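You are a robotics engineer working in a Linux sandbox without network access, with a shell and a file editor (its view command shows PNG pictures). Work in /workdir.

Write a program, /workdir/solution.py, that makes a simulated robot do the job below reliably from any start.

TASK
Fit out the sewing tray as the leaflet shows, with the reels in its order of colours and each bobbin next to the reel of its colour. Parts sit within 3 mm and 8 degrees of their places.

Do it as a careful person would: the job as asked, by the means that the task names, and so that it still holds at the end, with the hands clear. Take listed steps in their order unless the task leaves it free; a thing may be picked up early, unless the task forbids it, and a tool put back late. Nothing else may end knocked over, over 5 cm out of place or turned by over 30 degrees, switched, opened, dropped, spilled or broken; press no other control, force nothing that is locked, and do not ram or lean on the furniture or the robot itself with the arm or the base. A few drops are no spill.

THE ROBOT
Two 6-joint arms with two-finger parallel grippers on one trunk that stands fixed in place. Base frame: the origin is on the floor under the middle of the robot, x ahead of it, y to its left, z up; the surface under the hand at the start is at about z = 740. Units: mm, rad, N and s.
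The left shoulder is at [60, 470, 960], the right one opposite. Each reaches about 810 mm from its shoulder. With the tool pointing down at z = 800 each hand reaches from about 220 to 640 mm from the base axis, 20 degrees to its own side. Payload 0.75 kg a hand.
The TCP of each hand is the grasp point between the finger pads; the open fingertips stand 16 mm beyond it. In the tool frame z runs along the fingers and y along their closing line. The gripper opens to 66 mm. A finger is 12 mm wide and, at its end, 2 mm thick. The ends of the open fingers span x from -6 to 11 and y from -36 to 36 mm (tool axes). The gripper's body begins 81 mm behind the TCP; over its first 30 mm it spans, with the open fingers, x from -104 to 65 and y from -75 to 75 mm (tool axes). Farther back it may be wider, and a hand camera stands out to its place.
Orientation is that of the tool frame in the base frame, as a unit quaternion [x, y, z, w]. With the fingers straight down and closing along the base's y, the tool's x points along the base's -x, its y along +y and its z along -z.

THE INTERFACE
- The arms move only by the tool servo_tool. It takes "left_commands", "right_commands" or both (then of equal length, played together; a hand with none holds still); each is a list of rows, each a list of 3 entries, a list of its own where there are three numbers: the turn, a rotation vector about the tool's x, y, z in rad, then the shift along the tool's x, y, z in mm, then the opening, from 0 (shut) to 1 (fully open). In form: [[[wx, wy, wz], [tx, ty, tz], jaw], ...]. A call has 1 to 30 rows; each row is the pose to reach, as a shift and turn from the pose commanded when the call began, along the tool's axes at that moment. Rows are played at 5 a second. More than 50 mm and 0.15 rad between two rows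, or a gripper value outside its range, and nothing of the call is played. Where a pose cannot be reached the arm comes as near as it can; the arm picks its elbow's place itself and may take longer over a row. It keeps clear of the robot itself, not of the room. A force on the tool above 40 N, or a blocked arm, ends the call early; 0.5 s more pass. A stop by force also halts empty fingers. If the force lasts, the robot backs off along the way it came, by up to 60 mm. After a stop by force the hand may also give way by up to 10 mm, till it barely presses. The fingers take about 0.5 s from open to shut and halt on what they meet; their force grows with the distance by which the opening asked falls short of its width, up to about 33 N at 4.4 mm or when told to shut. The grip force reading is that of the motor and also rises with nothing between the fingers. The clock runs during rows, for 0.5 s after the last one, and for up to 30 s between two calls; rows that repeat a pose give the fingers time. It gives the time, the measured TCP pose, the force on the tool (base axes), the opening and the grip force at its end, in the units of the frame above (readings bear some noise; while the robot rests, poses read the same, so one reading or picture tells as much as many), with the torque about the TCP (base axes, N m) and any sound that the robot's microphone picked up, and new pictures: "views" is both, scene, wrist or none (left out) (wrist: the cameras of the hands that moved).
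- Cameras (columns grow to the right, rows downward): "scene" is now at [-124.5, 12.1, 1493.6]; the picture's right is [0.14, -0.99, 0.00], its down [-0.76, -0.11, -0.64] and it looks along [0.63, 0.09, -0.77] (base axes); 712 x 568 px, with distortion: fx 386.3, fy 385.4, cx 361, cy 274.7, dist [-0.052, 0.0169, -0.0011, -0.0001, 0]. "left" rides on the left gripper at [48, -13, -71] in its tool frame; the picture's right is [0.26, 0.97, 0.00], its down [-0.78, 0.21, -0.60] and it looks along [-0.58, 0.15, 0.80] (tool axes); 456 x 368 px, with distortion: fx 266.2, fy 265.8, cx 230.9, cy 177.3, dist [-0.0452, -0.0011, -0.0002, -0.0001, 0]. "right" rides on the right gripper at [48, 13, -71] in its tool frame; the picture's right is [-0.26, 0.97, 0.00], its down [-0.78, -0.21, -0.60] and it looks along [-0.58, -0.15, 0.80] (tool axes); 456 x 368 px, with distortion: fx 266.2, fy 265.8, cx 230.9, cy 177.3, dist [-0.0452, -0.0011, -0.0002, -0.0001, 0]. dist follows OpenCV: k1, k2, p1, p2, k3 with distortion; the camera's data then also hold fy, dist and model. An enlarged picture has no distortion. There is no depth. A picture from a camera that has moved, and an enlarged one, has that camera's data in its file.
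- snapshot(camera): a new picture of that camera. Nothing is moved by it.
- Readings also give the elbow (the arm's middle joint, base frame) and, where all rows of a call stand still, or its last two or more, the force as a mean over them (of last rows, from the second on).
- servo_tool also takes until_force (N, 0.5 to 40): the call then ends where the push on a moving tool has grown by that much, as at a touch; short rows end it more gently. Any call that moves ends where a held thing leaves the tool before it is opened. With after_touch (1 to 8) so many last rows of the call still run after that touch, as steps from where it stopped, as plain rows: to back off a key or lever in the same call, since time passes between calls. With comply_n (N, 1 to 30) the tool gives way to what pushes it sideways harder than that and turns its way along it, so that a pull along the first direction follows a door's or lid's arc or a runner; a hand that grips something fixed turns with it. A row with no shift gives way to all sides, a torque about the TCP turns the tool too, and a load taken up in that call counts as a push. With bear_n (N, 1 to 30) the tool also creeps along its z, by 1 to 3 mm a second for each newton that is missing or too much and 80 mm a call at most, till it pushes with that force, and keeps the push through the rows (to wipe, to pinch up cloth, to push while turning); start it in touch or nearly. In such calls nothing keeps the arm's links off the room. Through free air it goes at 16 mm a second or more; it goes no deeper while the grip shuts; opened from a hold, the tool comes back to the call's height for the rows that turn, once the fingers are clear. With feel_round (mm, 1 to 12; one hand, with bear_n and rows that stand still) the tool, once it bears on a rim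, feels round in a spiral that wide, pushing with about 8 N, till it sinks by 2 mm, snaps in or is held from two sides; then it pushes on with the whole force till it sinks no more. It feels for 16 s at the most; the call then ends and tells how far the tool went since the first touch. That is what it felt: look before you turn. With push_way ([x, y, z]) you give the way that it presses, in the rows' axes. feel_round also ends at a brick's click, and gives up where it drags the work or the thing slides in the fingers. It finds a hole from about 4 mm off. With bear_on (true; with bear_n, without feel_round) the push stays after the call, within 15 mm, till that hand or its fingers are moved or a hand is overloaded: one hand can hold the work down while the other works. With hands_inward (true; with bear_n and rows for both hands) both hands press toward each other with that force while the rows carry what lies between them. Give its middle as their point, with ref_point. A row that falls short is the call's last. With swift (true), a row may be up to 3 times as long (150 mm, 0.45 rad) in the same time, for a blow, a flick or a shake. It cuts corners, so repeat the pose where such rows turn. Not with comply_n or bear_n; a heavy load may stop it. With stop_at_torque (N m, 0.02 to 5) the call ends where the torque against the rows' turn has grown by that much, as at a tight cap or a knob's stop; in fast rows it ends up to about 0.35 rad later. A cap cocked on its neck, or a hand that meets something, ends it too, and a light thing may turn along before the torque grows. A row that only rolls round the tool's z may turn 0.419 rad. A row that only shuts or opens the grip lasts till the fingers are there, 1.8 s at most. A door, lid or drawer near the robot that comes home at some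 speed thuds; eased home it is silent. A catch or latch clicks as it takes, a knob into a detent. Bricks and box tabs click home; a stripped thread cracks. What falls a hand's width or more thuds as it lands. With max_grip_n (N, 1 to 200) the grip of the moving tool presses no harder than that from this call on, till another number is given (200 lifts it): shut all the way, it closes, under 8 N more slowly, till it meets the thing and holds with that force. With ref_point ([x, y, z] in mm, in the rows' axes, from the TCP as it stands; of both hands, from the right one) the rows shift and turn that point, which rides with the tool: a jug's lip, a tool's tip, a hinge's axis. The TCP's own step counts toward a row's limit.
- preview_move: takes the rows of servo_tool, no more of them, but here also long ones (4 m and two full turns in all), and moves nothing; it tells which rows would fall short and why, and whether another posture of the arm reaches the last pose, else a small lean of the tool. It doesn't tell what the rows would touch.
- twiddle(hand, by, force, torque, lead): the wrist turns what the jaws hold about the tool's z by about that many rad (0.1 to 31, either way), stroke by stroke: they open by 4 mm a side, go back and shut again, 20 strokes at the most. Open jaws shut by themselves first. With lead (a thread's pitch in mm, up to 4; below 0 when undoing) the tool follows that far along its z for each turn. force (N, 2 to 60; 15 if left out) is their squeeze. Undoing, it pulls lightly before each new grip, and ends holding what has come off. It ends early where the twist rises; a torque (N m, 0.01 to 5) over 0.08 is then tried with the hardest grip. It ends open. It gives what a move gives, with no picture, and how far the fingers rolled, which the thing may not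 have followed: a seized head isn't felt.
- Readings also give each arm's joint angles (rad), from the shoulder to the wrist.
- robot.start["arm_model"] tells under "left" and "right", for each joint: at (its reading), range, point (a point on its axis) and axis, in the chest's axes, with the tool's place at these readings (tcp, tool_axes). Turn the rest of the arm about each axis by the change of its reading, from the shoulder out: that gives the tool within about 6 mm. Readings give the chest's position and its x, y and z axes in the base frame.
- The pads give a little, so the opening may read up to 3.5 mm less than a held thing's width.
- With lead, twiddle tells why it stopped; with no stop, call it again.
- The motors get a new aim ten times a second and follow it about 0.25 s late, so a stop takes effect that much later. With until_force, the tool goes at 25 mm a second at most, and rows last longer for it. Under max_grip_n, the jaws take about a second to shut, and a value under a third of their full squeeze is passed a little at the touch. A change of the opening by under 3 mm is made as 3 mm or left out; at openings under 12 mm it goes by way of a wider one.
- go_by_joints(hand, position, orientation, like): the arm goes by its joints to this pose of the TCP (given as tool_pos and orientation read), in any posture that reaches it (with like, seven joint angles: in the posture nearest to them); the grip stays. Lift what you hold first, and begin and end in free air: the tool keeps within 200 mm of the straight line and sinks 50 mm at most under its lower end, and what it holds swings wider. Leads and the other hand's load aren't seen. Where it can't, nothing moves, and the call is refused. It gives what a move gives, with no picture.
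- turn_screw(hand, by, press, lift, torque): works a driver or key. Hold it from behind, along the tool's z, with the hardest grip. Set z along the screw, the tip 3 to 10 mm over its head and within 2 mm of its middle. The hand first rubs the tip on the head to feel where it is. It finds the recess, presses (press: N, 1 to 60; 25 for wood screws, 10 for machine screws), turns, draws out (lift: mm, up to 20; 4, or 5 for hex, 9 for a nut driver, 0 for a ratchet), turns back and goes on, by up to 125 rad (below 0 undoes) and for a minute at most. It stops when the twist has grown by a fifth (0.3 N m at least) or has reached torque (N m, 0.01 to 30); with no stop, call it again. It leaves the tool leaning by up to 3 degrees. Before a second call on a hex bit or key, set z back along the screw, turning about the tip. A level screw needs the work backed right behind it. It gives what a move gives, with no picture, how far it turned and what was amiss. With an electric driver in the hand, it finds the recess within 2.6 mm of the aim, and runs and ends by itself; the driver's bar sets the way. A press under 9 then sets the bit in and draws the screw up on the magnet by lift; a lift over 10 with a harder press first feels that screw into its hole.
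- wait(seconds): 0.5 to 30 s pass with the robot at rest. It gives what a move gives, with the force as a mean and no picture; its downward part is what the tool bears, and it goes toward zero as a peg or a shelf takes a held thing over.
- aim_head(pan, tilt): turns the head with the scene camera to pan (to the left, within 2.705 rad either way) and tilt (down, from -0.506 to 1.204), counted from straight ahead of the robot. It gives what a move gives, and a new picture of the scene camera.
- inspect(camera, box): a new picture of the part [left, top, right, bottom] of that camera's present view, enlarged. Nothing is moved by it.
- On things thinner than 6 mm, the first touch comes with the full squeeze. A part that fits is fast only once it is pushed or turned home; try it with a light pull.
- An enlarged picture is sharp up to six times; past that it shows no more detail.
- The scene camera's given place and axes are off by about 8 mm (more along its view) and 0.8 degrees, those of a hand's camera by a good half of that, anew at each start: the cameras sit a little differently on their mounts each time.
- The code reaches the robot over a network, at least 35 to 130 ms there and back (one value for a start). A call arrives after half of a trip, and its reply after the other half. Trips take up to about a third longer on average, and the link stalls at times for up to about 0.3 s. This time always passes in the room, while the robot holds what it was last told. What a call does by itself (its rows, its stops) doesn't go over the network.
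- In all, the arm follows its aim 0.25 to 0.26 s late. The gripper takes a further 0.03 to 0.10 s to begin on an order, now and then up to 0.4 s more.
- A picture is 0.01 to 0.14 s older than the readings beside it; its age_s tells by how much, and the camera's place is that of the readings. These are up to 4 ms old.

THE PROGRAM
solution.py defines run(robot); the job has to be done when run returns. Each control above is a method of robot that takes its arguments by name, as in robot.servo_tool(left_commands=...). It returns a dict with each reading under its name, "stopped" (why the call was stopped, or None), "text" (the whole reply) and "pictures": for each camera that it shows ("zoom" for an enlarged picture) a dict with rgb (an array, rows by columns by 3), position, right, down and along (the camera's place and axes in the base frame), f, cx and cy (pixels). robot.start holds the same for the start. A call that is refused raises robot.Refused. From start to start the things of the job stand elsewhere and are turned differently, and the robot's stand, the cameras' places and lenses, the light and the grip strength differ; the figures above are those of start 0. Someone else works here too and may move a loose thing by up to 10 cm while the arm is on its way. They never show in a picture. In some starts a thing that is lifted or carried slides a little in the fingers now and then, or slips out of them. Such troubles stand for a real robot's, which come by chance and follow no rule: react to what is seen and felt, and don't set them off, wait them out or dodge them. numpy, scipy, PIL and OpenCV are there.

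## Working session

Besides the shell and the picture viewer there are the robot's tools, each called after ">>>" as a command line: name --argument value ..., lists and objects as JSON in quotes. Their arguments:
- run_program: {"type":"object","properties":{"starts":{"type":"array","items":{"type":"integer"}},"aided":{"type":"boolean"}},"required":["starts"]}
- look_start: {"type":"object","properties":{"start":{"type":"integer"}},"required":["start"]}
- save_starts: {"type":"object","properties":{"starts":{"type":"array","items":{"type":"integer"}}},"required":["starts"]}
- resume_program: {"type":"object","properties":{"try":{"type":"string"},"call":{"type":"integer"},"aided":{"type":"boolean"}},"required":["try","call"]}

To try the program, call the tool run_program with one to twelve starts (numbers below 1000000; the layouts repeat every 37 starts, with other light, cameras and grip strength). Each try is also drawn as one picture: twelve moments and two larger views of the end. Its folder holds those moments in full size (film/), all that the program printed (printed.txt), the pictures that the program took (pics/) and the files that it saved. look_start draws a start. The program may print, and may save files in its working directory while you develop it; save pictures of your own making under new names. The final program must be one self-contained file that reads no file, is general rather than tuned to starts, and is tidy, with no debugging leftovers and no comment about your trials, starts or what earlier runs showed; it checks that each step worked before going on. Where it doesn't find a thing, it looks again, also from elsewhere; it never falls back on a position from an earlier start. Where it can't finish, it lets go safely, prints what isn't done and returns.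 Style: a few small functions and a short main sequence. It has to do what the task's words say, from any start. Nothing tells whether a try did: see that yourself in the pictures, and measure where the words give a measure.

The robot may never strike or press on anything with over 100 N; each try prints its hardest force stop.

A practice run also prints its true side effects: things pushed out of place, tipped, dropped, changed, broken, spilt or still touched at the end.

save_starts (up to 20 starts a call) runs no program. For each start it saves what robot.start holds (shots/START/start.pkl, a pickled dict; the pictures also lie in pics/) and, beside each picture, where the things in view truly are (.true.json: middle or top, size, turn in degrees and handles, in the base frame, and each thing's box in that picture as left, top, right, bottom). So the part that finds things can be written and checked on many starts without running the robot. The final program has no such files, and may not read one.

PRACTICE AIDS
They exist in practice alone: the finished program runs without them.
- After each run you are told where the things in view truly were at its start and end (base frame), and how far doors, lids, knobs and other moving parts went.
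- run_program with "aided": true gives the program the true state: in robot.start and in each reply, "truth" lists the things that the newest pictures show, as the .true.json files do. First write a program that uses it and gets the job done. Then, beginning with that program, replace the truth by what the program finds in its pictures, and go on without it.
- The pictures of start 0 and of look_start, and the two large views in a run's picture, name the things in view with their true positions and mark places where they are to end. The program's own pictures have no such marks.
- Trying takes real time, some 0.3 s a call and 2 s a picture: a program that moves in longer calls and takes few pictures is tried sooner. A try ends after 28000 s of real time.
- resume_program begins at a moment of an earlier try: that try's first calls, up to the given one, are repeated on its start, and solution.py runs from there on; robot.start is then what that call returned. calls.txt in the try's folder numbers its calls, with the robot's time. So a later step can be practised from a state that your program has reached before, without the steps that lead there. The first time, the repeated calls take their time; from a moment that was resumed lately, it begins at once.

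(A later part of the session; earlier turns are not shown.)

```bash
cd /workdir && cat src/80_handling.py
```

```text
# ---------------------------------------------------------------- handling

DITHER = 0.6 * np.array([(0, 0), (0, 0), (1, 0), (-1, 0), (0, 1), (0, -1), (2, 0), (-2, 0)])


def travel(hand, table, q):
    if hand.adrift:
        hand.resync(hand.q)
    hand.follow(way_to(hand, table, q))
    hand.eagerness = 0.9


def reach(hand, table, tool, tolerance, tries=3):
    """Comes down on a pose of the tool, and again while it is missed by too much."""
    descent = descent_to(hand, table, tool)
    for tried in range(tries):
        height = max(hand.tool()[2, 3], hand.tool(descent[0])[2, 3]) - tool[2, 3]
        hand.swoop(hand.posture(raised(tool, height), 1 + 0.2 * height), descent)
        if hand.miss(tool) < tolerance * (1 + 0.06 * tried):
            break


def parked(side, loaded=False):
    """A posture out of the way, with room around the hand if it holds something."""
    return joints_for(side, pose((400 if loaded else 300, 560 * SIDE[side], 1050), (0, np.pi, 0)))


def park(hand, table):
    if norm(hand.q - parked(hand.side, hand.held)) > 0.2:
        travel(hand, table, parked(hand.side, hand.held))


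def make_way(hands, table, chosen):
    for hand in hands:
        hand.doubt(0.6)
        if hand is not chosen:
            park(hand, table)


def calibrate(hand, table):
    """Looks at the tray with the wrist turned three ways, to learn the arm's errors."""
    toward, views = (table.tray.centre() - shoulder(hand.side))[:2], 0
    spot = shoulder(hand.side)[:2] + unit(toward) * min(540, norm(toward) - 110)
    hand.forget()
    for roll, tilt, height in ((0, 0.0, 150), (1.1, 0.2, 140), (-2.6, 0.6, 135)):
        tool = (upright(*spot, TABLE + height, np.arctan2(toward[1], toward[0])) @ pose(turn=(0, np.pi - tilt, 0))
                @ pose(turn=(0, 0, roll * SIDE[hand.side])))
        travel(hand, table, hand.joints(tool))
        views += hand.look(table).get(table.tray, 0) > 0.3
    if views < 2:
        raise Trouble('the tray is not where it should be')
    hand.calibrated = True


def sight(hand, table, part, support=0.0):
    """Makes sure that the hand's camera shows a part in its place, by this share of its edges or by its colours."""
    seen = hand.look(table).get(part, 0)
    if seen < 0.4 and presence(hand.view, part, table.bodies + hand.fingers) < (0.35 if seen < support else -0.25):
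        raise Trouble('it is not where it should be')


def pick(hand, table, part, grip):
    hand.opening, lift = best_opening(table, part, part.pose @ grip), lift_for(part, part.pose)
    travel(hand, table, vantage(hand, table, part.pose @ grip, lift))
    sight(hand, table, part, 0.3)
    above = part.corners()[:, 2].max() + 14 - apply(part.pose @ grip, PAD)[2]
    reach(hand, table, raised(part.pose @ grip, above), 3)
    sight(hand, table, part, 0.2)
    for _ in range(3):
        reach(hand, table, part.pose @ grip, 1.5, 2)
        sight(hand, table, part)
        if hand.miss(part.pose @ grip) < 1.8:
            break
    hand.set_jaws(0, part.squeeze)
    if not max(part.width - 5, 2) < hand.width < part.width + 2.5:
        raise Trouble('the fingers did not close on it')
    hand.look(table)
    hand.take(part, grip)
    hand.follow(hand.plumb(hand.tool(), 0, lift))
    hand.look_at_held(table)


class Landing:
    """Where the held part is to come down: on its seat, or on a spot of the table."""

    def __init__(self, hand, table, spot=None):
        self.hand, self.table, self.part, self.spot = hand, table, hand.held, spot
        at = self.part.goal() if spot is None else spot
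        costs, tools = ratings(hand, self.part, at, hand.grip()[None], 2, table.others(self.part), slack=1.2)
        self.cost, self.twin = costs[0], inverse(at) @ tools[0] @ inverse(hand.grip())
        self.entry, self.first_grip, self.shift = self.part.entry if spot is None else 0, hand.grip(), np.zeros(2)

    def pose(self):
        return (self.part.goal() if self.spot is None else self.spot) @ self.twin

    def tool(self, height=0.0):
        return pose((*self.shift, height)) @ self.pose() @ self.hand.grip()

    def misses(self):
        """How far the two ends of the part's foot are from their places."""
        foot = np.array([(x, 0, 0) for x in (self.part.low[0], self.part.high[0])])
        return apply(self.part.pose, foot) - apply(self.pose(), foot)

    def height(self):
        return self.misses()[:, 2].max()

    def is_down(self):
        """A divider that is caught by one end pivots in the fingers, so it is judged by its height under them."""
        if not self.part.flat:
            return self.height() < (3.5 if self.part.long else 5.5)
        shares = 0.5 + np.array([-0.5, 0.5]) * apply(self.first_grip, PAD)[0] / self.part.high[0]
        return shares @ self.misses()[:, 2] < min(0.6 * self.part.entry * shares.min(), 4) and self.height() < 9

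    def look(self, touched=False):
        """Corrects the poses of hand and part. Before the part has touched anything, the tray must be in sight."""
        if not self.entry:
            self.hand.look(self.table)
        else:
            self.hand.doubt(1.2 * touched)
            if not self.hand.look_at_tray(self.table) and not touched:
                raise Trouble('the tray is not where it should be')
        self.hand.look_at_held(self.table)

    def true_up(self):
        """Rests a divider on the rim beside its slots, which levels it in the fingers and tells how it is held."""
        hand, part = self.hand, self.part
        beside = self.pose() @ pose((0, 8 * np.sign(apply(inverse(self.pose()), shoulder(hand.side))[1]), self.entry))
        line = beside @ self.first_grip
        reach(hand, self.table, raised(line, 16), 3)
        for start, depth in ((16, -7), (-7, -12), (-12, -17)):
            hand.follow(hand.plumb(line, start, depth)[1:])
            if hand.tool()[2, 3] - line[2, 3] > depth + 4:
                break
        hand.doubt(1)
        hand.look(self.table)
        at = hand.tool() @ inverse(self.first_grip)
        part.pose = at @ pose((0, 0, beside[2, 3] - at[2, 3]), (0, at[2, 0], 0))
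        part.home = part.local
        hand.slacken()
        hand.follow(hand.plumb(hand.tool(), 0, 16))
        self.look()

    def line_up(self, height, tolerance):
        """Brings the part to a height over its place."""
        for _ in range(3):
            reach(self.hand, self.table, self.tool(height), tolerance, 4)
            self.look(touched=height < self.entry)
            if self.hand.miss(self.tool(height)) < 1.45 * tolerance:
                break

    def engage(self):
        """Lets a close-fitting part into the mouth of its seat, sliding it round on the rim where it catches."""
        hand, height, depth = self.hand, self.entry + (7 if self.part.long else 4), self.entry - 6
        self.line_up(height, 0.9)
        for radius in (0,) if self.part.flat else (0, 0.8, 1.5):
            circle = [pose((radius * np.cos(a), radius * np.sin(a), 0)) for a in np.arange(8) * np.pi / 4] + [np.eye(4)]
            hand.follow(hand.plumb(self.tool(), height, depth)[1:]
                        + [hand.posture(step @ self.tool(depth)) for step in circle if radius])
            self.look(touched=True)
            self.shift, height = (self.shift - 0.6 * self.misses()[:, :2].mean(0)).clip(-2.5, 2.5), depth
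            if self.height() < self.entry - 3.5:
                return True
        return False

    def lower(self):
        """Lowers the part straight on from where the arm is aimed; tells whether it has come down."""
        hand = self.hand
        for press in (self.height() + 1.5, 4, 4):
            before = self.height()
            hand.follow(hand.plumb(hand.tool(hand.asked), 0, -press)[1:])
            self.look(touched=True)
            if not 1.5 < self.height() < min(8, before - 0.7):
                break
        return self.is_down()

    def attempt(self):
        """One try at setting the part down from just above; where it fails, the part is drawn out again."""
        hand = self.hand
        if self.entry and self.part.flat:
            self.true_up()
        if self.entry and self.part.play < 2:
            down = self.engage() and self.lower()
            hand.slacken()
        else:
            self.line_up(3, 1.0 if self.entry else 3)
            down = self.lower()
        if not down:
            hand.follow(hand.plumb(hand.tool(), 0, max(self.entry + 16 - self.misses()[:, 2].min(), 5)))
            hand.doubt(1)
            self.look()
        return down


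def place(landing):
    hand, table, part = landing.hand, landing.table, landing.part
    if np.isinf(landing.cost):
        raise Trouble('it cannot be set down as it is held')
    travel(hand, table, hand.posture(landing.tool(lift_for(part, landing.pose())), 20))
    landing.look()
    reach(hand, table, landing.tool(landing.entry + 14), 2.5)
    landing.look()
    for dither in DITHER:
        landing.shift = 0.6 * landing.shift + dither
        if landing.attempt():
            return release(landing)
    raise Trouble('it does not go in')


def release(landing):
    hand, table, part, at = landing.hand, landing.table, landing.part, landing.pose()
    opening, grip = best_opening(table, part, hand.tool()), hand.grip()
    if not landing.entry or part.play > 1:
        at = pose((part.pose - at)[:3, 3] * (1, 1, 0)) @ at
    hand.let_go().pose = at
    part.ride(part.base if landing.entry else None)
    hand.set_jaws(opening)
    hand.look(table)
    lift = lift_for(part, at)
    tool = pose((apply(part.pose @ grip, PAD) - apply(hand.tool(), PAD)) * (1, 1, 0)) @ hand.tool()
    hand.follow(hand.plumb(tool, 2, lift) + [vantage(hand, table, tool, lift)])
    sight(hand, table, part)
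    if part.play > 2 and norm((part.pose - part.goal())[:3, 3]) > 1.4 + 0.1 * part.legs:
        part.ride(None)


def carry(hands, table, part):
    """Takes a part one leg further on its way to its seat."""
    (hand, grip, spot), fallen = plan(hands, table, part), lies(part.pose)
    make_way(hands, table, hand)
    part.tried.append(grip)
    part.legs += 1
    pick(hand, table, part, grip)
    place(Landing(hand, table, spot))
    if spot is not None:
        part.tried.pop()
    if fallen:
        take_stock(hands, table, sought=part)


def draw_tray(hands, table, hand, grip, distance):
    """Draws the tray toward the robot by its near wall."""
    tray = table.tray
    make_way(hands, table, hand)
    hand.opening = 20
    travel(hand, table, hand.posture(raised(tray.pose @ grip, 70), 20))
    if not hand.look_at_tray(table):
        raise Trouble('the tray is not where it should be')
    for height in (30, 0):
        reach(hand, table, raised(tray.pose @ grip, height), 2)
        hand.look(table)
    hand.set_jaws(0)
    if not 5 < hand.width < 12:
        raise Trouble('the fingers did not close on the tray')
    table.pulls, before, aim = table.pulls + 1, hand.tool(), hand.tool(hand.asked)
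    hand.follow([hand.posture(pose((-step, 0, 0)) @ aim) for step in np.linspace(0, distance, 10)])
    tray.pose = pose((hand.tool() - before)[:3, 3] * (1, 1, 0)) @ tray.pose
    take_stock(hands, table)


def withdraw(hand, table):
    """Takes the hand, with what it holds, out of wherever it is and parks it."""
    if not hand.held and hand.opening == 0:
        hand.set_jaws(min(max(hand.width + 8, 14), OPEN))
    lowest = hand.held.corners()[:, 2].min() if hand.held else apply(hand.tool(), PAD)[2]
    if lowest < TABLE + HOVER - 10:
        hand.follow(hand.plumb(hand.tool(), 0, TABLE + HOVER - lowest))
    park(hand, table)


def take_stock(hands, table, sought=None):
    """Clears the view and looks over the whole table, with a fresh search for one part if that is given."""
    for hand in hands:
        for _ in range(3):
            try:
                withdraw(hand, table)
                break
            except MISHAPS as trouble:
                print(f'{hand.side} hand: {trouble}')
        hand.doubt(2)
    if sought:
        sought.lose()
    survey(hands[0].robot, table)


def unload(hand, table):
    """Sets down on the table what a hand still holds, upright if it can, and else anyhow."""
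    part = hand.held
    hand.look_at_held(table)
    landings = [Landing(hand, table, spot) for spot in free_spots(table, part, NEAR_SPOTS + FAR_SPOTS)]
    landing = min(landings, key=lambda landing: landing.cost + 20 * lies(landing.spot))
    if part.failures < 7 and np.isfinite(landing.cost):
        return place(landing)
    tool = pose(landing.spot[:3, 3] + HOVER * UP) @ pose((0, 0, 30), (0, np.pi, 0))
    travel(hand, table, hand.posture(tool, 20))
    try:
        hand.follow(hand.plumb(tool, 0, -min(HOVER + 12, part.corners()[:, 2].min() - TABLE)), until_force=25)
    finally:
        if hand.held:
            hand.let_go().lose()
        hand.set_jaws(OPEN)
    raise Trouble('it was set down anyhow')
```

```bash
cd /workdir && cat src/70_planning.py
```

```text
# ---------------------------------------------------------------- choosing hand, grip and way

HOVER, FAR = 82.0, 580.0
TILTS = np.radians([-40, -35, -30, -25, -20, -10, 0, 10, 20, 25, 30, 35, 40, 45, 50, 55, 60])
SIDE_TILTS = np.radians([-130, -110, -90, -70, -50, 70, 90, 110, 130, 145])
NEAR_SPOTS = [(330, y) for y in (-170, 0, 170)]
FAR_SPOTS = [(330, -330), (330, 330)] + [(x, y) for x in (460, 590) for y in (-390, -260, -130, 0, 130, 260, 390)]
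TUCKED = np.array([0, 0, 1.7, 0, 1.2, 0])


def gripper_points(opening):
    """Points on the gripper's outside, and the room that each needs."""
    levels = [np.ravel([z, *xs, *ys]) for z, xs, ys in FINGER[::-1]]
    points = []
    for z in (16.7, 13, 9, 5, 0, -6, -13, -21, -30, -42, -55, -68):
        _, x0, x1, y0, y1 = (np.interp(z, [level[0] for level in levels], column) for column in np.transpose(levels))
        outline = [(x, y1) for x in np.linspace(x0, x1, 4)] + [(x0, y0), (x1, y0)]
        points += [(x, sign * (opening / 2 + y), z) for x, y in outline for sign in (-1, 1)]
    blocks = (((-32, 32), (-75, 75), (-81, -81)), ((-104, -40), (-22, 22), (-125, -90)), ((40, 65), (-28, 28), (-81, -81)),
              ((57, 57), (-28, 28), (-66, -66)), ((-30, 30), (-30, 30), (-170, -170)))
    body = [point for block in blocks
            for point in itertools.product(*(np.linspace(a, b, int((b - a) / 20 + 1.9)) for a, b in block))]
    return np.array(points + body), np.r_[np.zeros(len(points)), np.full(len(body), 6.0)]


def gaps_at(tools, points, needs, bodies):
    """The least clearance of the points at each pose of the tool."""
    gaps = [clearance(points @ some[:, :3, :3].transpose(0, 2, 1) + some[:, None, :3, 3], bodies, needs=needs).min(1)
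            for some in np.array_split(tools, len(tools) // 1000 + 1)]
    return np.concatenate(gaps)


def grips_of(part):
    """The tool's poses in the part's frame at which it may be held, and how little each is liked."""
    closings = {ROUND: [0], 1: [0, np.pi] if part.width < 30 else np.arange(4) * np.pi / 2}.get(part.sides, [0, np.pi])
    grips, costs = [], []
    for offset, closing, tilt in itertools.product(part.offsets, closings, np.r_[TILTS, SIDE_TILTS]):
        level = part.level + 5.7 * np.cos(tilt) + 5 * abs(np.sin(tilt)) if tilt in TILTS else part.high[2] / 2
        grips.append(pose((offset, 0, level), (0, 0, closing)) @ pose(turn=(0, np.pi - tilt, 0)) @ pose(-PAD))
        costs.append((offset / 50) ** 2)
    for grip in part.tried:
        apart = (np.array(grips)[:, None] - part.twins(np.eye(4)) @ grip) * (3, 3, 3, 0.05)
        costs += 1.5 * np.exp(-(apart ** 2).sum((2, 3)).min(1))
    alone = Body(part.name, part.solids, upright(0, 0, 2 * TABLE))
    clear = gaps_at(alone.pose @ grips, *gripper_points(OPEN), [alone]) > 1
    return np.array(grips)[clear], np.array(costs)[clear]


def opening_for(part, gap):
    return min(max(part.width + 2 * gap, 14), OPEN)


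def best_opening(table, part, tool):
    """The opening that leaves the fingers most room on both sides."""
    def room(opening):
        outside = gaps_at(tool[None], *gripper_points(opening), table.others(part))[0]
        return round(min(outside, (opening - part.width) / 2), 1)
    return max((opening_for(part, gap) for gap in (7, 6, 5, 4, 3, 2)), key=room)


def lift_for(part, at):
    """How far a part at this pose is lifted to be carried."""
    return max(TABLE + HOVER - apply(at, list(itertools.product(*zip(part.low, part.high))))[:, 2].min(), 40)


def ratings(hand, part, at, grips, gap, bodies, slack=0.0):
    """For each grip the cost of holding the part at this pose, and the tool's pose that it is for."""
    tools = part.twins(at)[:, None] @ grips
    tilts = np.arctan2(-tools[..., 2, 0], -tools[..., 2, 2])
    fine = (np.abs(tools[..., 2, 1]) < 0.2) & (np.abs(tilts - tilts.clip(TILTS[0], TILTS[-1])) < 0.03 + 0.3 * slack)
    room, costs = np.zeros(fine.shape), np.full(fine.shape, np.inf)
    room[fine] = np.min([joint_room(hand.joints(raised(tools[fine], h))) for h in (0, lift_for(part, at))], 0) + 0.03 * slack
    fine = room > 0
    gaps = gaps_at(tools[fine], *gripper_points(opening_for(part, gap)), bodies) + slack
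    costs[fine] = np.where(gaps > 0.5, 0.03 / (room[fine] + 0.015) + 3 / gaps.clip(0.1) + 0.75 * (tilts[fine] + 0.05) ** 2, np.inf)
    best = costs.argmin(0), np.arange(len(grips))
    return costs[best], tools[best]


def seat_cost(hands, part, bodies):
    return min(ratings(hand, part, part.goal(), grips_of(part)[0], 2, bodies)[0].min() for hand in hands)


def free_spots(table, part, anchors):
    """Poses on the bare table, near some anchors, at which a part may be set down for a new grip."""
    spots = np.array(list(itertools.product(range(275, 680, 30), range(-450, 451, 30), [TABLE + 10])), float)
    outline = part.low + (part.high - part.low) * np.array(list(itertools.product(np.linspace(0, 1, 9), (0, 1), (0, 1))))
    rests = yaws(1) if part.sides == ROUND else yaws(12 // part.sides, 2 * np.pi / part.sides)
    bodies, found = table.others(part), []
    openness = 0.2 * clearance(spots + 50 * UP, bodies, 60)
    for rest in rests + part.on_side(12 * lies(part.pose)):
        covered = spots[:, None] + np.unique(apply(rest, outline).round() * (1, 1, 0), axis=0)
        room = np.minimum(clearance(covered + 10 * UP, bodies), table.margin(covered) - 20).min(1)
        merits = [room + openness - 0.05 * norm(spots[:, :2] - anchor, axis=1) for anchor in anchors]
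        found += [upright(*spots[i, :2]) @ rest for i in np.unique(np.argmax(merits, 1)) if room[i] > 14]
    return found


def plan(hands, table, part):
    """The next leg on a part's way: a hand, the tool's pose in the part's frame, and a spot if not the seat.

    A part too close to the trunk for any square grip is taken with the hand leaning away from it.
    A part that lies on its side is first stood up on the table.
    """
    (grips, dislike), bodies = grips_of(part), table.others(part)

    def rated(at, gap):
        costs, tools = zip(*(ratings(hand, part, raised(at, 1.5 * lies(at)), grips, gap, bodies) for hand in hands))
        return np.array(costs) + dislike / 2, np.array(tools)

    (start, tools), end = rated(part.pose, 4.5), rated(part.goal(), 2)[0]
    if np.isinf(start.min()):
        start, tools = rated(pose(part.centre(), (0, 0.15, 0)) @ pose(-part.centre()) @ part.pose, 3)
    spots, stops, togo, bother = [], [], np.array([end]), 4.5 if part.long else 1.5
    costs = start + togo + 30 * lies(part.pose)
    for enough, anchors in ((3.5 + bother, NEAR_SPOTS), (9 + bother, FAR_SPOTS)):
        if costs.min() > enough and np.isfinite(start.min() + end.min()):
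            spots += free_spots(table, part, anchors)
            stops += [rated(spot, 4.5)[0] for spot in spots[len(stops):]]
            for _ in range(3):
                togo = np.array([end] + [stop + bother + (stop + togo[int(lies(spot)):]).min(initial=np.inf)
                                         for spot, stop in zip(spots, stops)])
            costs = np.r_[costs[:1], start + togo[1:]]
    if np.isinf(costs.min()):
        raise Trouble('no grip reaches it')
    s, h, g = np.unravel_index(costs.argmin(), costs.shape)
    return hands[h], inverse(part.pose) @ tools[h, g], spots[s - 1] if s else None


def next_part(hands, table):
    """Of the parts that are due in the earliest step the first, or one whose seat the others would shut in."""
    def urgency(part):
        bodies = table.others(part) + [Body(other.name, other.solids, other.goal()) for other in due if other is not part]
        return part.failures < 2, max(seat_cost(hands, part, bodies), 3)

    due = next(filter(None, ([part for part in step if part.due()] for step in table.steps)), [])
    return max(due, key=urgency, default=None)


def wanted_pull(hands, table, part):
    """How far to draw the tray toward the robot: once if it is barely in reach, again only if a seat is not."""
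    tray, known, costs = table.tray, table.tray.pose, []
    rim = apply(known, tray.outline()) * (1, 1, 0) + (TABLE + 10) * UP
    gaps = clearance(rim - np.outer(range(5, 31, 5), (1, 0, 0))[:, None], table.others(tray)).min(1)
    free = 5 * np.cumprod(gaps > 8).sum()
    for shift in (12, 0, -free):
        tray.pose = pose((shift, 0, 0)) @ known
        costs.append(seat_cost(hands, part, table.others(part)))
    tray.pose = known
    needed, helpful = np.isinf(costs[1]), costs[0] > costs[2] + 1.2 or known[0, 3] > FAR
    return free * (free >= 10 and table.pulls < (4 if needed else helpful))


def plan_pull(hands, table):
    """A hand to take the tray by its near wall, and the tool's pose in the tray's frame, if there is room."""
    near = upright(0, -62 * np.sign(table.tray.pose[0, 1]), 0)
    wall = Part('wall', [box((-90, 90), (-4.5, 4.5), (0, RIM), 'tray')], table.tray, near, width=9, level=RIM - 13,
                entry=0, sides=2, offsets=range(-80, 81, 20))
    grips, dislike = grips_of(wall)
    costs, tools = zip(*(ratings(hand, wall, wall.goal(), grips, 5, table.others(wall)) for hand in hands))
    if np.isinf(np.min(costs)):
        return None
    h, g = np.unravel_index((costs + dislike).argmin(), np.shape(costs))
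    return hands[h], inverse(table.tray.pose) @ tools[h][g]


def gaps_along(hand, table, postures):
    """The clearance of the hand, with what it holds, in each of these postures."""
    points, needs = gripper_points(max(hand.opening, hand.width))
    if hand.held:
        load = apply(inverse(hand.grip()), hand.held.outline())
        points, needs = np.r_[points, load], np.r_[needs, np.zeros(len(load))]
    bodies = [body for body in table.bodies if not body.rides_on(hand.view)] + [TRUNK]
    return gaps_at(np.array([hand.tool(q) for q in postures]), points, needs, bodies)


def way_to(hand, table, q):
    """Postures from the present one to another, drawn in toward the shoulder as far as the things need."""
    share = np.linspace(0, 1, int(np.abs(q - hand.q).max() / 0.07) + 3)[:, None]
    line, found = hand.q + share * (q - hand.q), []
    for tuck in (0, 0.1, 0.2, 0.35, 0.5, 0.75, 1):
        way = line + tuck * np.sin(np.pi * share).clip(0) ** 0.7 * (TUCKED - line) * (0, 1, 1, 1, 1, 0)
        gaps = gaps_along(hand, table, way)
        found.append((gaps.min(), way[1:]))
        if gaps.min() > min(gaps[0], gaps[-1]) - 1:
            break
    return max(found, key=lambda f: f[0])[1]


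def descent_to(hand, table, tool):
    """The shortest straight descent to a pose that a slanting run-up can lead to without touching anything."""
    for height in range(0, 60, 6):
        descent = hand.plumb(tool, height, 0)
        gaps = gaps_along(hand, table, descent[0] - np.outer((0, 0.12, 0.25, 0.4, 0.6, 0.8, 1), RUN_UP))
        if gaps.min() > min(gaps[0], 3.5) - 0.2 and gaps[-3:].min() > 5:
            break
    return descent


def vantage(hand, table, tool, lift):
    """A posture over a pose of the tool from which the camera sees what the fingers hold there."""
    back = -1.3 * lift * tool[:3, 2] * (1, 1, 0) * (tool[2, 0] < 0)
    for share in (1, 0.6, 0.3):
        q = hand.joints(pose(share * back) @ raised(tool, lift))
        if joint_room(q) > 0 and gaps_along(hand, table, [q])[0] > 12:
            return q
    return hand.posture(raised(tool, lift), 20)
```

```bash
cd /workdir && cat src/60_arm.py src/65_hand.py
```

```text
# ---------------------------------------------------------------- moving an arm

OPEN = 66.0
SAG = np.array([0, -24, -11, 1, -4, -1]) * 1e-3
FRICTION = np.array([2, 18, 10, 1, 1, 1]) * 1e-3
RUN_UP = np.array([8, 30, 50, 6, -80, 6]) * 1e-3


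class Arm:
    """Moves an arm through postures, leading each joint by as much as its sag and friction hold it back."""

    def __init__(self, robot, side):
        self.robot, self.side, self.opening, self.sag, self.eagerness = robot, side, OPEN, SAG.copy(), 0.9
        self.q = read_joints(robot.start, side)
        self.note(robot.start)
        self.slacken()
        self.aim, self.adrift = self.q, True

    def note(self, reply):
        self.reply, self.q, self.width = reply, read_joints(reply, self.side), reply[self.side + '_width']

    def slacken(self):
        """Lets the next move begin where the arm is, with no joint pushing either way."""
        self.asked, self.lead = self.q, np.zeros(6)

    def rows_to(self, aims):
        """The aims with so many between them that no row is too long."""
        rows = [self.aim]
        for aim in aims:
            rates = [jacobian(self.side, q) @ (aim - rows[-1]) for q in (rows[-1], aim)]
            count = max(max(norm(rate[:3]) / 36, norm(rate[3:]) / 0.1) for rate in rates)
            rows += list(np.linspace(rows[-1], aim, int(max(count, np.abs(aim - rows[-1]).max() / 0.1)) + 2)[1:])
        return rows[1:]

    def play(self, aims, **options):
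        rows = self.rows_to(aims)
        for some in np.array_split(rows, len(rows) // 28 + 1):
            steps = [twist(inverse(forward(self.side, self.aim)) @ forward(self.side, row)) for row in some]
            commands = [[step[3:].tolist(), step[:3].tolist(), self.opening / OPEN] for step in steps]
            try:
                self.note(self.robot.servo_tool(**{self.side + '_commands': commands}, views='none', **options))
            except self.robot.Refused as refusal:
                raise Trouble(f'a move was refused: {refusal}')
            self.aim = some[-1]
            short = next((why for key, why in self.reply.items() if 'out of reach' in key), None)
            astray = np.abs(self.aim - self.sag - self.q).max() > 0.12 and 'it did not follow its command'
            if self.reply['stopped'] or short or astray:
                self.slacken()
                self.aim, self.adrift = self.q + self.sag, True
                raise Trouble(f'the arm stopped: {self.reply["stopped"] or short or astray}')

    def follow(self, postures, **options):
        aims = []
        for q in postures:
            self.asked, self.lead = q, (self.lead + 2.5 * (q - self.asked)).clip(-FRICTION, FRICTION)
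            aims.append(q + self.sag + self.lead)
        self.play(aims + aims[-1:] * 2, **options)

    def swoop(self, start, descent):
        """Runs up to a descent with each joint turning always the same way, so that the miss tells the sag."""
        top = (descent[0] - RUN_UP).clip(JOINT_LOW - 0.08, JOINT_HIGH + 0.03)
        self.follow([start, top, *np.linspace(top, descent[0], 6), *descent[1:]])
        self.sag += self.eagerness * (self.asked - self.q).clip(-0.015, 0.015)
        self.eagerness = max(0.6 * self.eagerness, 0.3)

    def set_jaws(self, opening, squeeze=200):
        self.opening = opening
        self.follow([self.asked] * (1 if squeeze > 30 else 5), max_grip_n=squeeze)

    def resync(self, q):
        """Goes through free air to a posture, in a way that tells again what pose the robot is commanded to."""
        tool = forward(self.side, q + SAG)
        try:
            self.note(self.robot.go_by_joints(hand=self.side, position=tool[:3, 3].tolist(),
                                              orientation=Rotation.from_matrix(tool[:3, :3]).as_quat().tolist()))
        except self.robot.Refused:
            return
        self.slacken()
        self.sag, self.adrift = SAG.copy(), bool(self.reply['stopped'])
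        self.aim = (self.q if self.adrift else q) + SAG
# ---------------------------------------------------------------- where a hand truly is

PAD = np.array([2.8, 0, 11.0])
FINGER = ((16.7, (-2.1, 7.8), (0, 1.7)), (-30, (-18.5, 17.3), (4.4, 21.8)),
          (-45, (-21, 21), (4, 34)), (-81, (-25, 25), (4, 40)))
SLIDES = np.array([pose((x, 0, z), (0, turn, 0)) for x in np.linspace(-12, 12, 17) for z in np.linspace(-9, 15, 17)
                   for turn in np.linspace(-0.3, 0.3, 17)])
PUSHES = np.array([upright(x, y, 0, turn) for x in np.linspace(-12, 12, 13) for y in np.linspace(-12, 12, 13)
                   for turn in np.linspace(-0.09, 0.09, 13)])
PIVOT = upright(500, 0)
PLAY = np.r_[1.2, 1.2, 1.2, 0.005, 0.005, 0.005] ** 2


def finger_solids(sign):
    return [Hull([(x, sign * y, z) for z, xs, ys in ends for x in xs for y in ys], 'finger')
            for ends in zip(FINGER, FINGER[1:])]


def adjoint(T):
    """Takes a twist in the frame of T to the frame that T is given in."""
    R = T[:3, :3]
    return np.block([[R, np.cross(T[:3, 3], R.T).T], [np.zeros((3, 3)), R]])


class Hand(Arm):
    """An arm that learns from its camera how far its readings are off.

    The errors are the place of the arm's base, an offset for each joint, and a rest that changes with the posture.
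    """

    def __init__(self, robot, side):
        self.forget()
        self.view, self.held = View(robot.start['pictures'][side]), None
        self.mount = inverse(read_pose(robot.start, side)) @ self.view.pose
        self.fingers = [Body('finger', finger_solids(sign), np.eye(4)) for sign in (-1, 1)]
        super().__init__(robot, side)
        self.find_mount()

    def forget(self):
        self.errors, self.calibrated = np.zeros(18), False
        self.spread = np.diag(np.r_[np.r_[8, 8, 2, 0.004, 0.004, 0.012, 0.02, 0.012, 0.012, 0.045, 0.035, 0.045] ** 2, PLAY])

    def note(self, reply):
        before = self.q
        super().note(reply)
        kept = np.exp(-norm(self.q - before) / 0.6 - 0.003)
        fading = np.r_[np.ones(12), np.full(6, kept)]
        self.errors *= fading
        self.spread = self.spread * np.outer(fading, fading) + np.diag(np.r_[np.zeros(12), (1 - kept ** 2) * PLAY])
        self.view.pose = self.tool() @ self.mount
        self.picture = reply.get('pictures', {}).get(self.side)
        self.show_fingers()

    def play(self, aims, **options):
        try:
            super().play(aims, **options)
        finally:
            if self.held and self.width < 0.45 * self.held.width:
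                self.let_go().lose()
                raise Trouble('it slipped out of the fingers')

    def doubt(self, shift):
        """Allows for the tray, against which the errors are reckoned, having moved by about so much."""
        self.spread[[0, 1, 5], [0, 1, 5]] += (shift * np.array([1, 1, 0.005])) ** 2

    def show_fingers(self):
        for finger, sign in zip(self.fingers, (-1, 1)):
            finger.carrier, finger.local = self.view, inverse(self.mount) @ pose((0, sign * self.width / 2, 0))

    def base(self):
        return stepped(PIVOT, self.errors[:6]) @ inverse(PIVOT)

    def tool(self, q=None):
        """The tool's true pose at these readings, or now."""
        return stepped(self.base() @ forward(self.side, (self.q if q is None else q) + self.errors[6:12]), self.errors[12:])

    def joints(self, tools):
        """The readings at which the tool truly has these poses."""
        rest = inverse(stepped(np.eye(4), self.errors[12:]))
        return joints_for(self.side, inverse(self.base()) @ tools @ rest) - self.errors[6:12]

    def find_mount(self):
        """Finds how the camera sits on the gripper from where it sees the fingers."""
        view, tool, given = self.view, self.tool(), self.view.pose
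        view.gain = np.median(view.rgb[:view.size[1] // 2], (0, 1)) / COLOURS['table']
        for finger in self.fingers:
            finger.ride(None)

        def settle(start, radius):
            view.pose = start
            search(view, self.fingers, self.fingers, radius, slide=True)
            means = [given] + [finger.pose for finger in self.fingers]
            result = fit(view, self.fingers, self.fingers, [stiffness(4, 0.006), FAST, FAST], (8, 6, 4, 3, 2.5), means)
            return result.support.mean(), view.pose

        _, best = max((settle(given @ pose((0, 0, depth)), 35) for depth in range(-15, 16, 3)), key=lambda f: f[0])
        self.mount = inverse(tool) @ settle(best, 4)[1]
        self.show_fingers()

    def sensitivity(self):
        """The camera's twist for each of the errors."""
        rows = np.c_[adjoint(inverse(self.tool()) @ PIVOT), jacobian(self.side, self.q + self.errors[6:12]), np.eye(6)]
        return adjoint(inverse(self.mount)) @ rows

    def expose(self, table):
        """Brings the newest picture into the view; gives the scene that it should show."""
        if self.picture is None:
            self.picture = self.robot.snapshot(camera=self.side)['pictures'][self.side]
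        self.view.show(self.picture)
        scene = table.bodies + self.fingers
        match_light(self.view, scene)
        return scene

    def look(self, table):
        """Corrects the hand's pose and the things in sight by a picture; gives the share of each that is seen."""
        view, scene, rows = self.view, self.expose(table), self.sensitivity()
        things = [body for body in table.bodies if body not in table.backdrop and not body.rides_on(view)
                  and norm(body.centre() - self.tool()[:3, 3]) < 260 + body.reach / 2]
        things = [things[i] for i in np.unique(visible_edges(view, things, scene, 12).owner)] if things else []
        if not things:
            return {}
        for divider in table.group(table.rack)[1:]:
            divider.local = divider.home
        expected, before, known = rows @ self.spread @ rows.T, view.pose, [body.local for body in things]
        sigma = np.sqrt(expected.diagonal())
        radius = 3 * view.f * np.hypot(sigma[:2].max() / 150, sigma[3:5].max())
        if radius > 5:
            depths, rolls = ((-1.5, 0, 1.5) if sigma[2] > 3 else (0,)), (np.arange(-2, 2.1, 0.8) if sigma[5] > 0.015 else (0,))
            search(view, things, scene, min(radius + 4, 56), [sigma * (0, 0, z, 0, 0, a) for z in depths for a in rolls])
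        priors = [np.linalg.inv(expected)] + [table.freedom(body) for body in things]
        result = fit(view, things, scene, priors, (12, 8, 5, 3, 2.5) if radius > 16 else (7, 4, 2.5),
                     [before] + [body.pose for body in things])
        trusted = result.support @ result.count > 8 and (result.support > 0.4) @ result.count > 0.25 * result.count.sum()
        for body, local, support in zip(things, known, result.support):
            if support < 0.35 or not trusted or table.pinned(body):
                body.local = local
        if trusted:
            gain = self.spread @ rows.T @ priors[0]
            self.errors += gain @ twist(inverse(before) @ view.pose)
            self.spread += gain @ (np.linalg.inv(result.camera) - expected) @ gain.T
        view.pose = self.tool() @ self.mount
        return {body: support * trusted for body, support, count in zip(things, result.support, result.count) if count > 3}

    def look_at_tray(self, table):
        """Looks, and seeks the tray anew if it has been pushed; tells whether it is seen well."""
        def seen_well():
            seen = [support for body, support in self.look(table).items() if body in table.group(tray)]
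            return max(seen, default=0) > 0.45 and np.mean(seen) > 0.25

        tray, known, scene = table.tray, table.tray.pose, self.expose(table)
        if seen_well():
            return True
        tray.pose = best_pose(self.view, tray, scene, known @ PUSHES, 2.5)
        if fit(self.view, [tray], scene, [FAST, on_table(tray, 3, 0.015)], (7, 4, 2.5)).support[0] > 0.45 and seen_well():
            return True
        tray.pose = known
        return False

    def take(self, part, grip):
        """Counts a part as held. The pads have set it square and in the middle between them."""
        pad, square, across = self.tool() @ pose(PAD), grip @ pose(PAD), grip[:3, 1]
        square[:3, :3] = pose(turn=np.cross(across, across * (1, 1, 0)))[:3, :3] @ square[:3, :3]
        off = twist(inverse(pad) @ part.pose @ square) * (1, 0, 1, 0, 1, 0)
        part.pose = stepped(pad, off) @ inverse(square)
        part.ride(self.view)
        self.held = part

    def let_go(self):
        part, self.held = self.held, None
        part.ride(None)
        return part

    def look_at_held(self, table):
        """Corrects how the held part sits in the fingers; gives the share of it that is seen."""
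        view, scene, part, pad = self.view, self.expose(table), self.held, self.tool() @ pose(PAD)
        to_pad = adjoint(inverse(pad) @ part.pose)

        def settle(mean, give):
            prior = to_pad.T @ stiffness((0.6 * give, 0.5, 0.5 * give), (0.008, 0.012 * give, 0.008)) @ to_pad
            return fit(view, [part], scene, [FAST, prior], (4, 2.5), [view.pose, mean], 4).support[0]

        support, firm = settle(view.pose @ part.home, 1), part.local
        if support < 0.75:
            part.pose = best_pose(view, part, scene, pad @ SLIDES @ inverse(pad) @ part.pose)
            slid = settle(part.pose, 3)
            slide = to_pad @ twist(inverse(firm) @ part.local)
            if slid > support + min(0.08 + 0.025 * norm(slide[:3]) + 0.5 * norm(slide[3:]), 0.3):
                support, firm, part.home = slid, part.local, part.local
        part.local = firm
        return support

    def grip(self):
        """The tool's pose in the frame of the held part."""
        return inverse(self.held.pose) @ self.tool()

    def posture(self, tool, give=1.0):
        """The readings for a pose, which is drawn in toward the shoulder by up to so much if it is out of reach."""
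        inward = unit((shoulder(self.side) - tool[:3, 3]) * (1, 1, 0))
        for shift in np.linspace(0, give, 6):
            q = self.joints(pose(shift * inward) @ tool)
            if joint_room(q) > -0.06:
                return q
        raise Trouble('a pose is out of reach')

    def plumb(self, tool, start, end):
        """The postures along the vertical through a pose, from one height over it to another."""
        heights = np.linspace(start, end, int(np.ceil(abs(end - start) / 8)) + 1)
        return [self.posture(raised(tool, height), 1 + 0.2 * (height - heights.min())) for height in heights]

    def miss(self, target):
        """How far the fingertips, or the held part, are from where they would be at this pose."""
        points = apply(inverse(self.tool()), self.held.corners()) if self.held else PAD + np.diag((0, self.width / 2, 0))
        return norm((apply(self.tool(), points) - apply(target, points)) * (1, 1, 0.25 if self.held else 0.5), axis=1).max()
```

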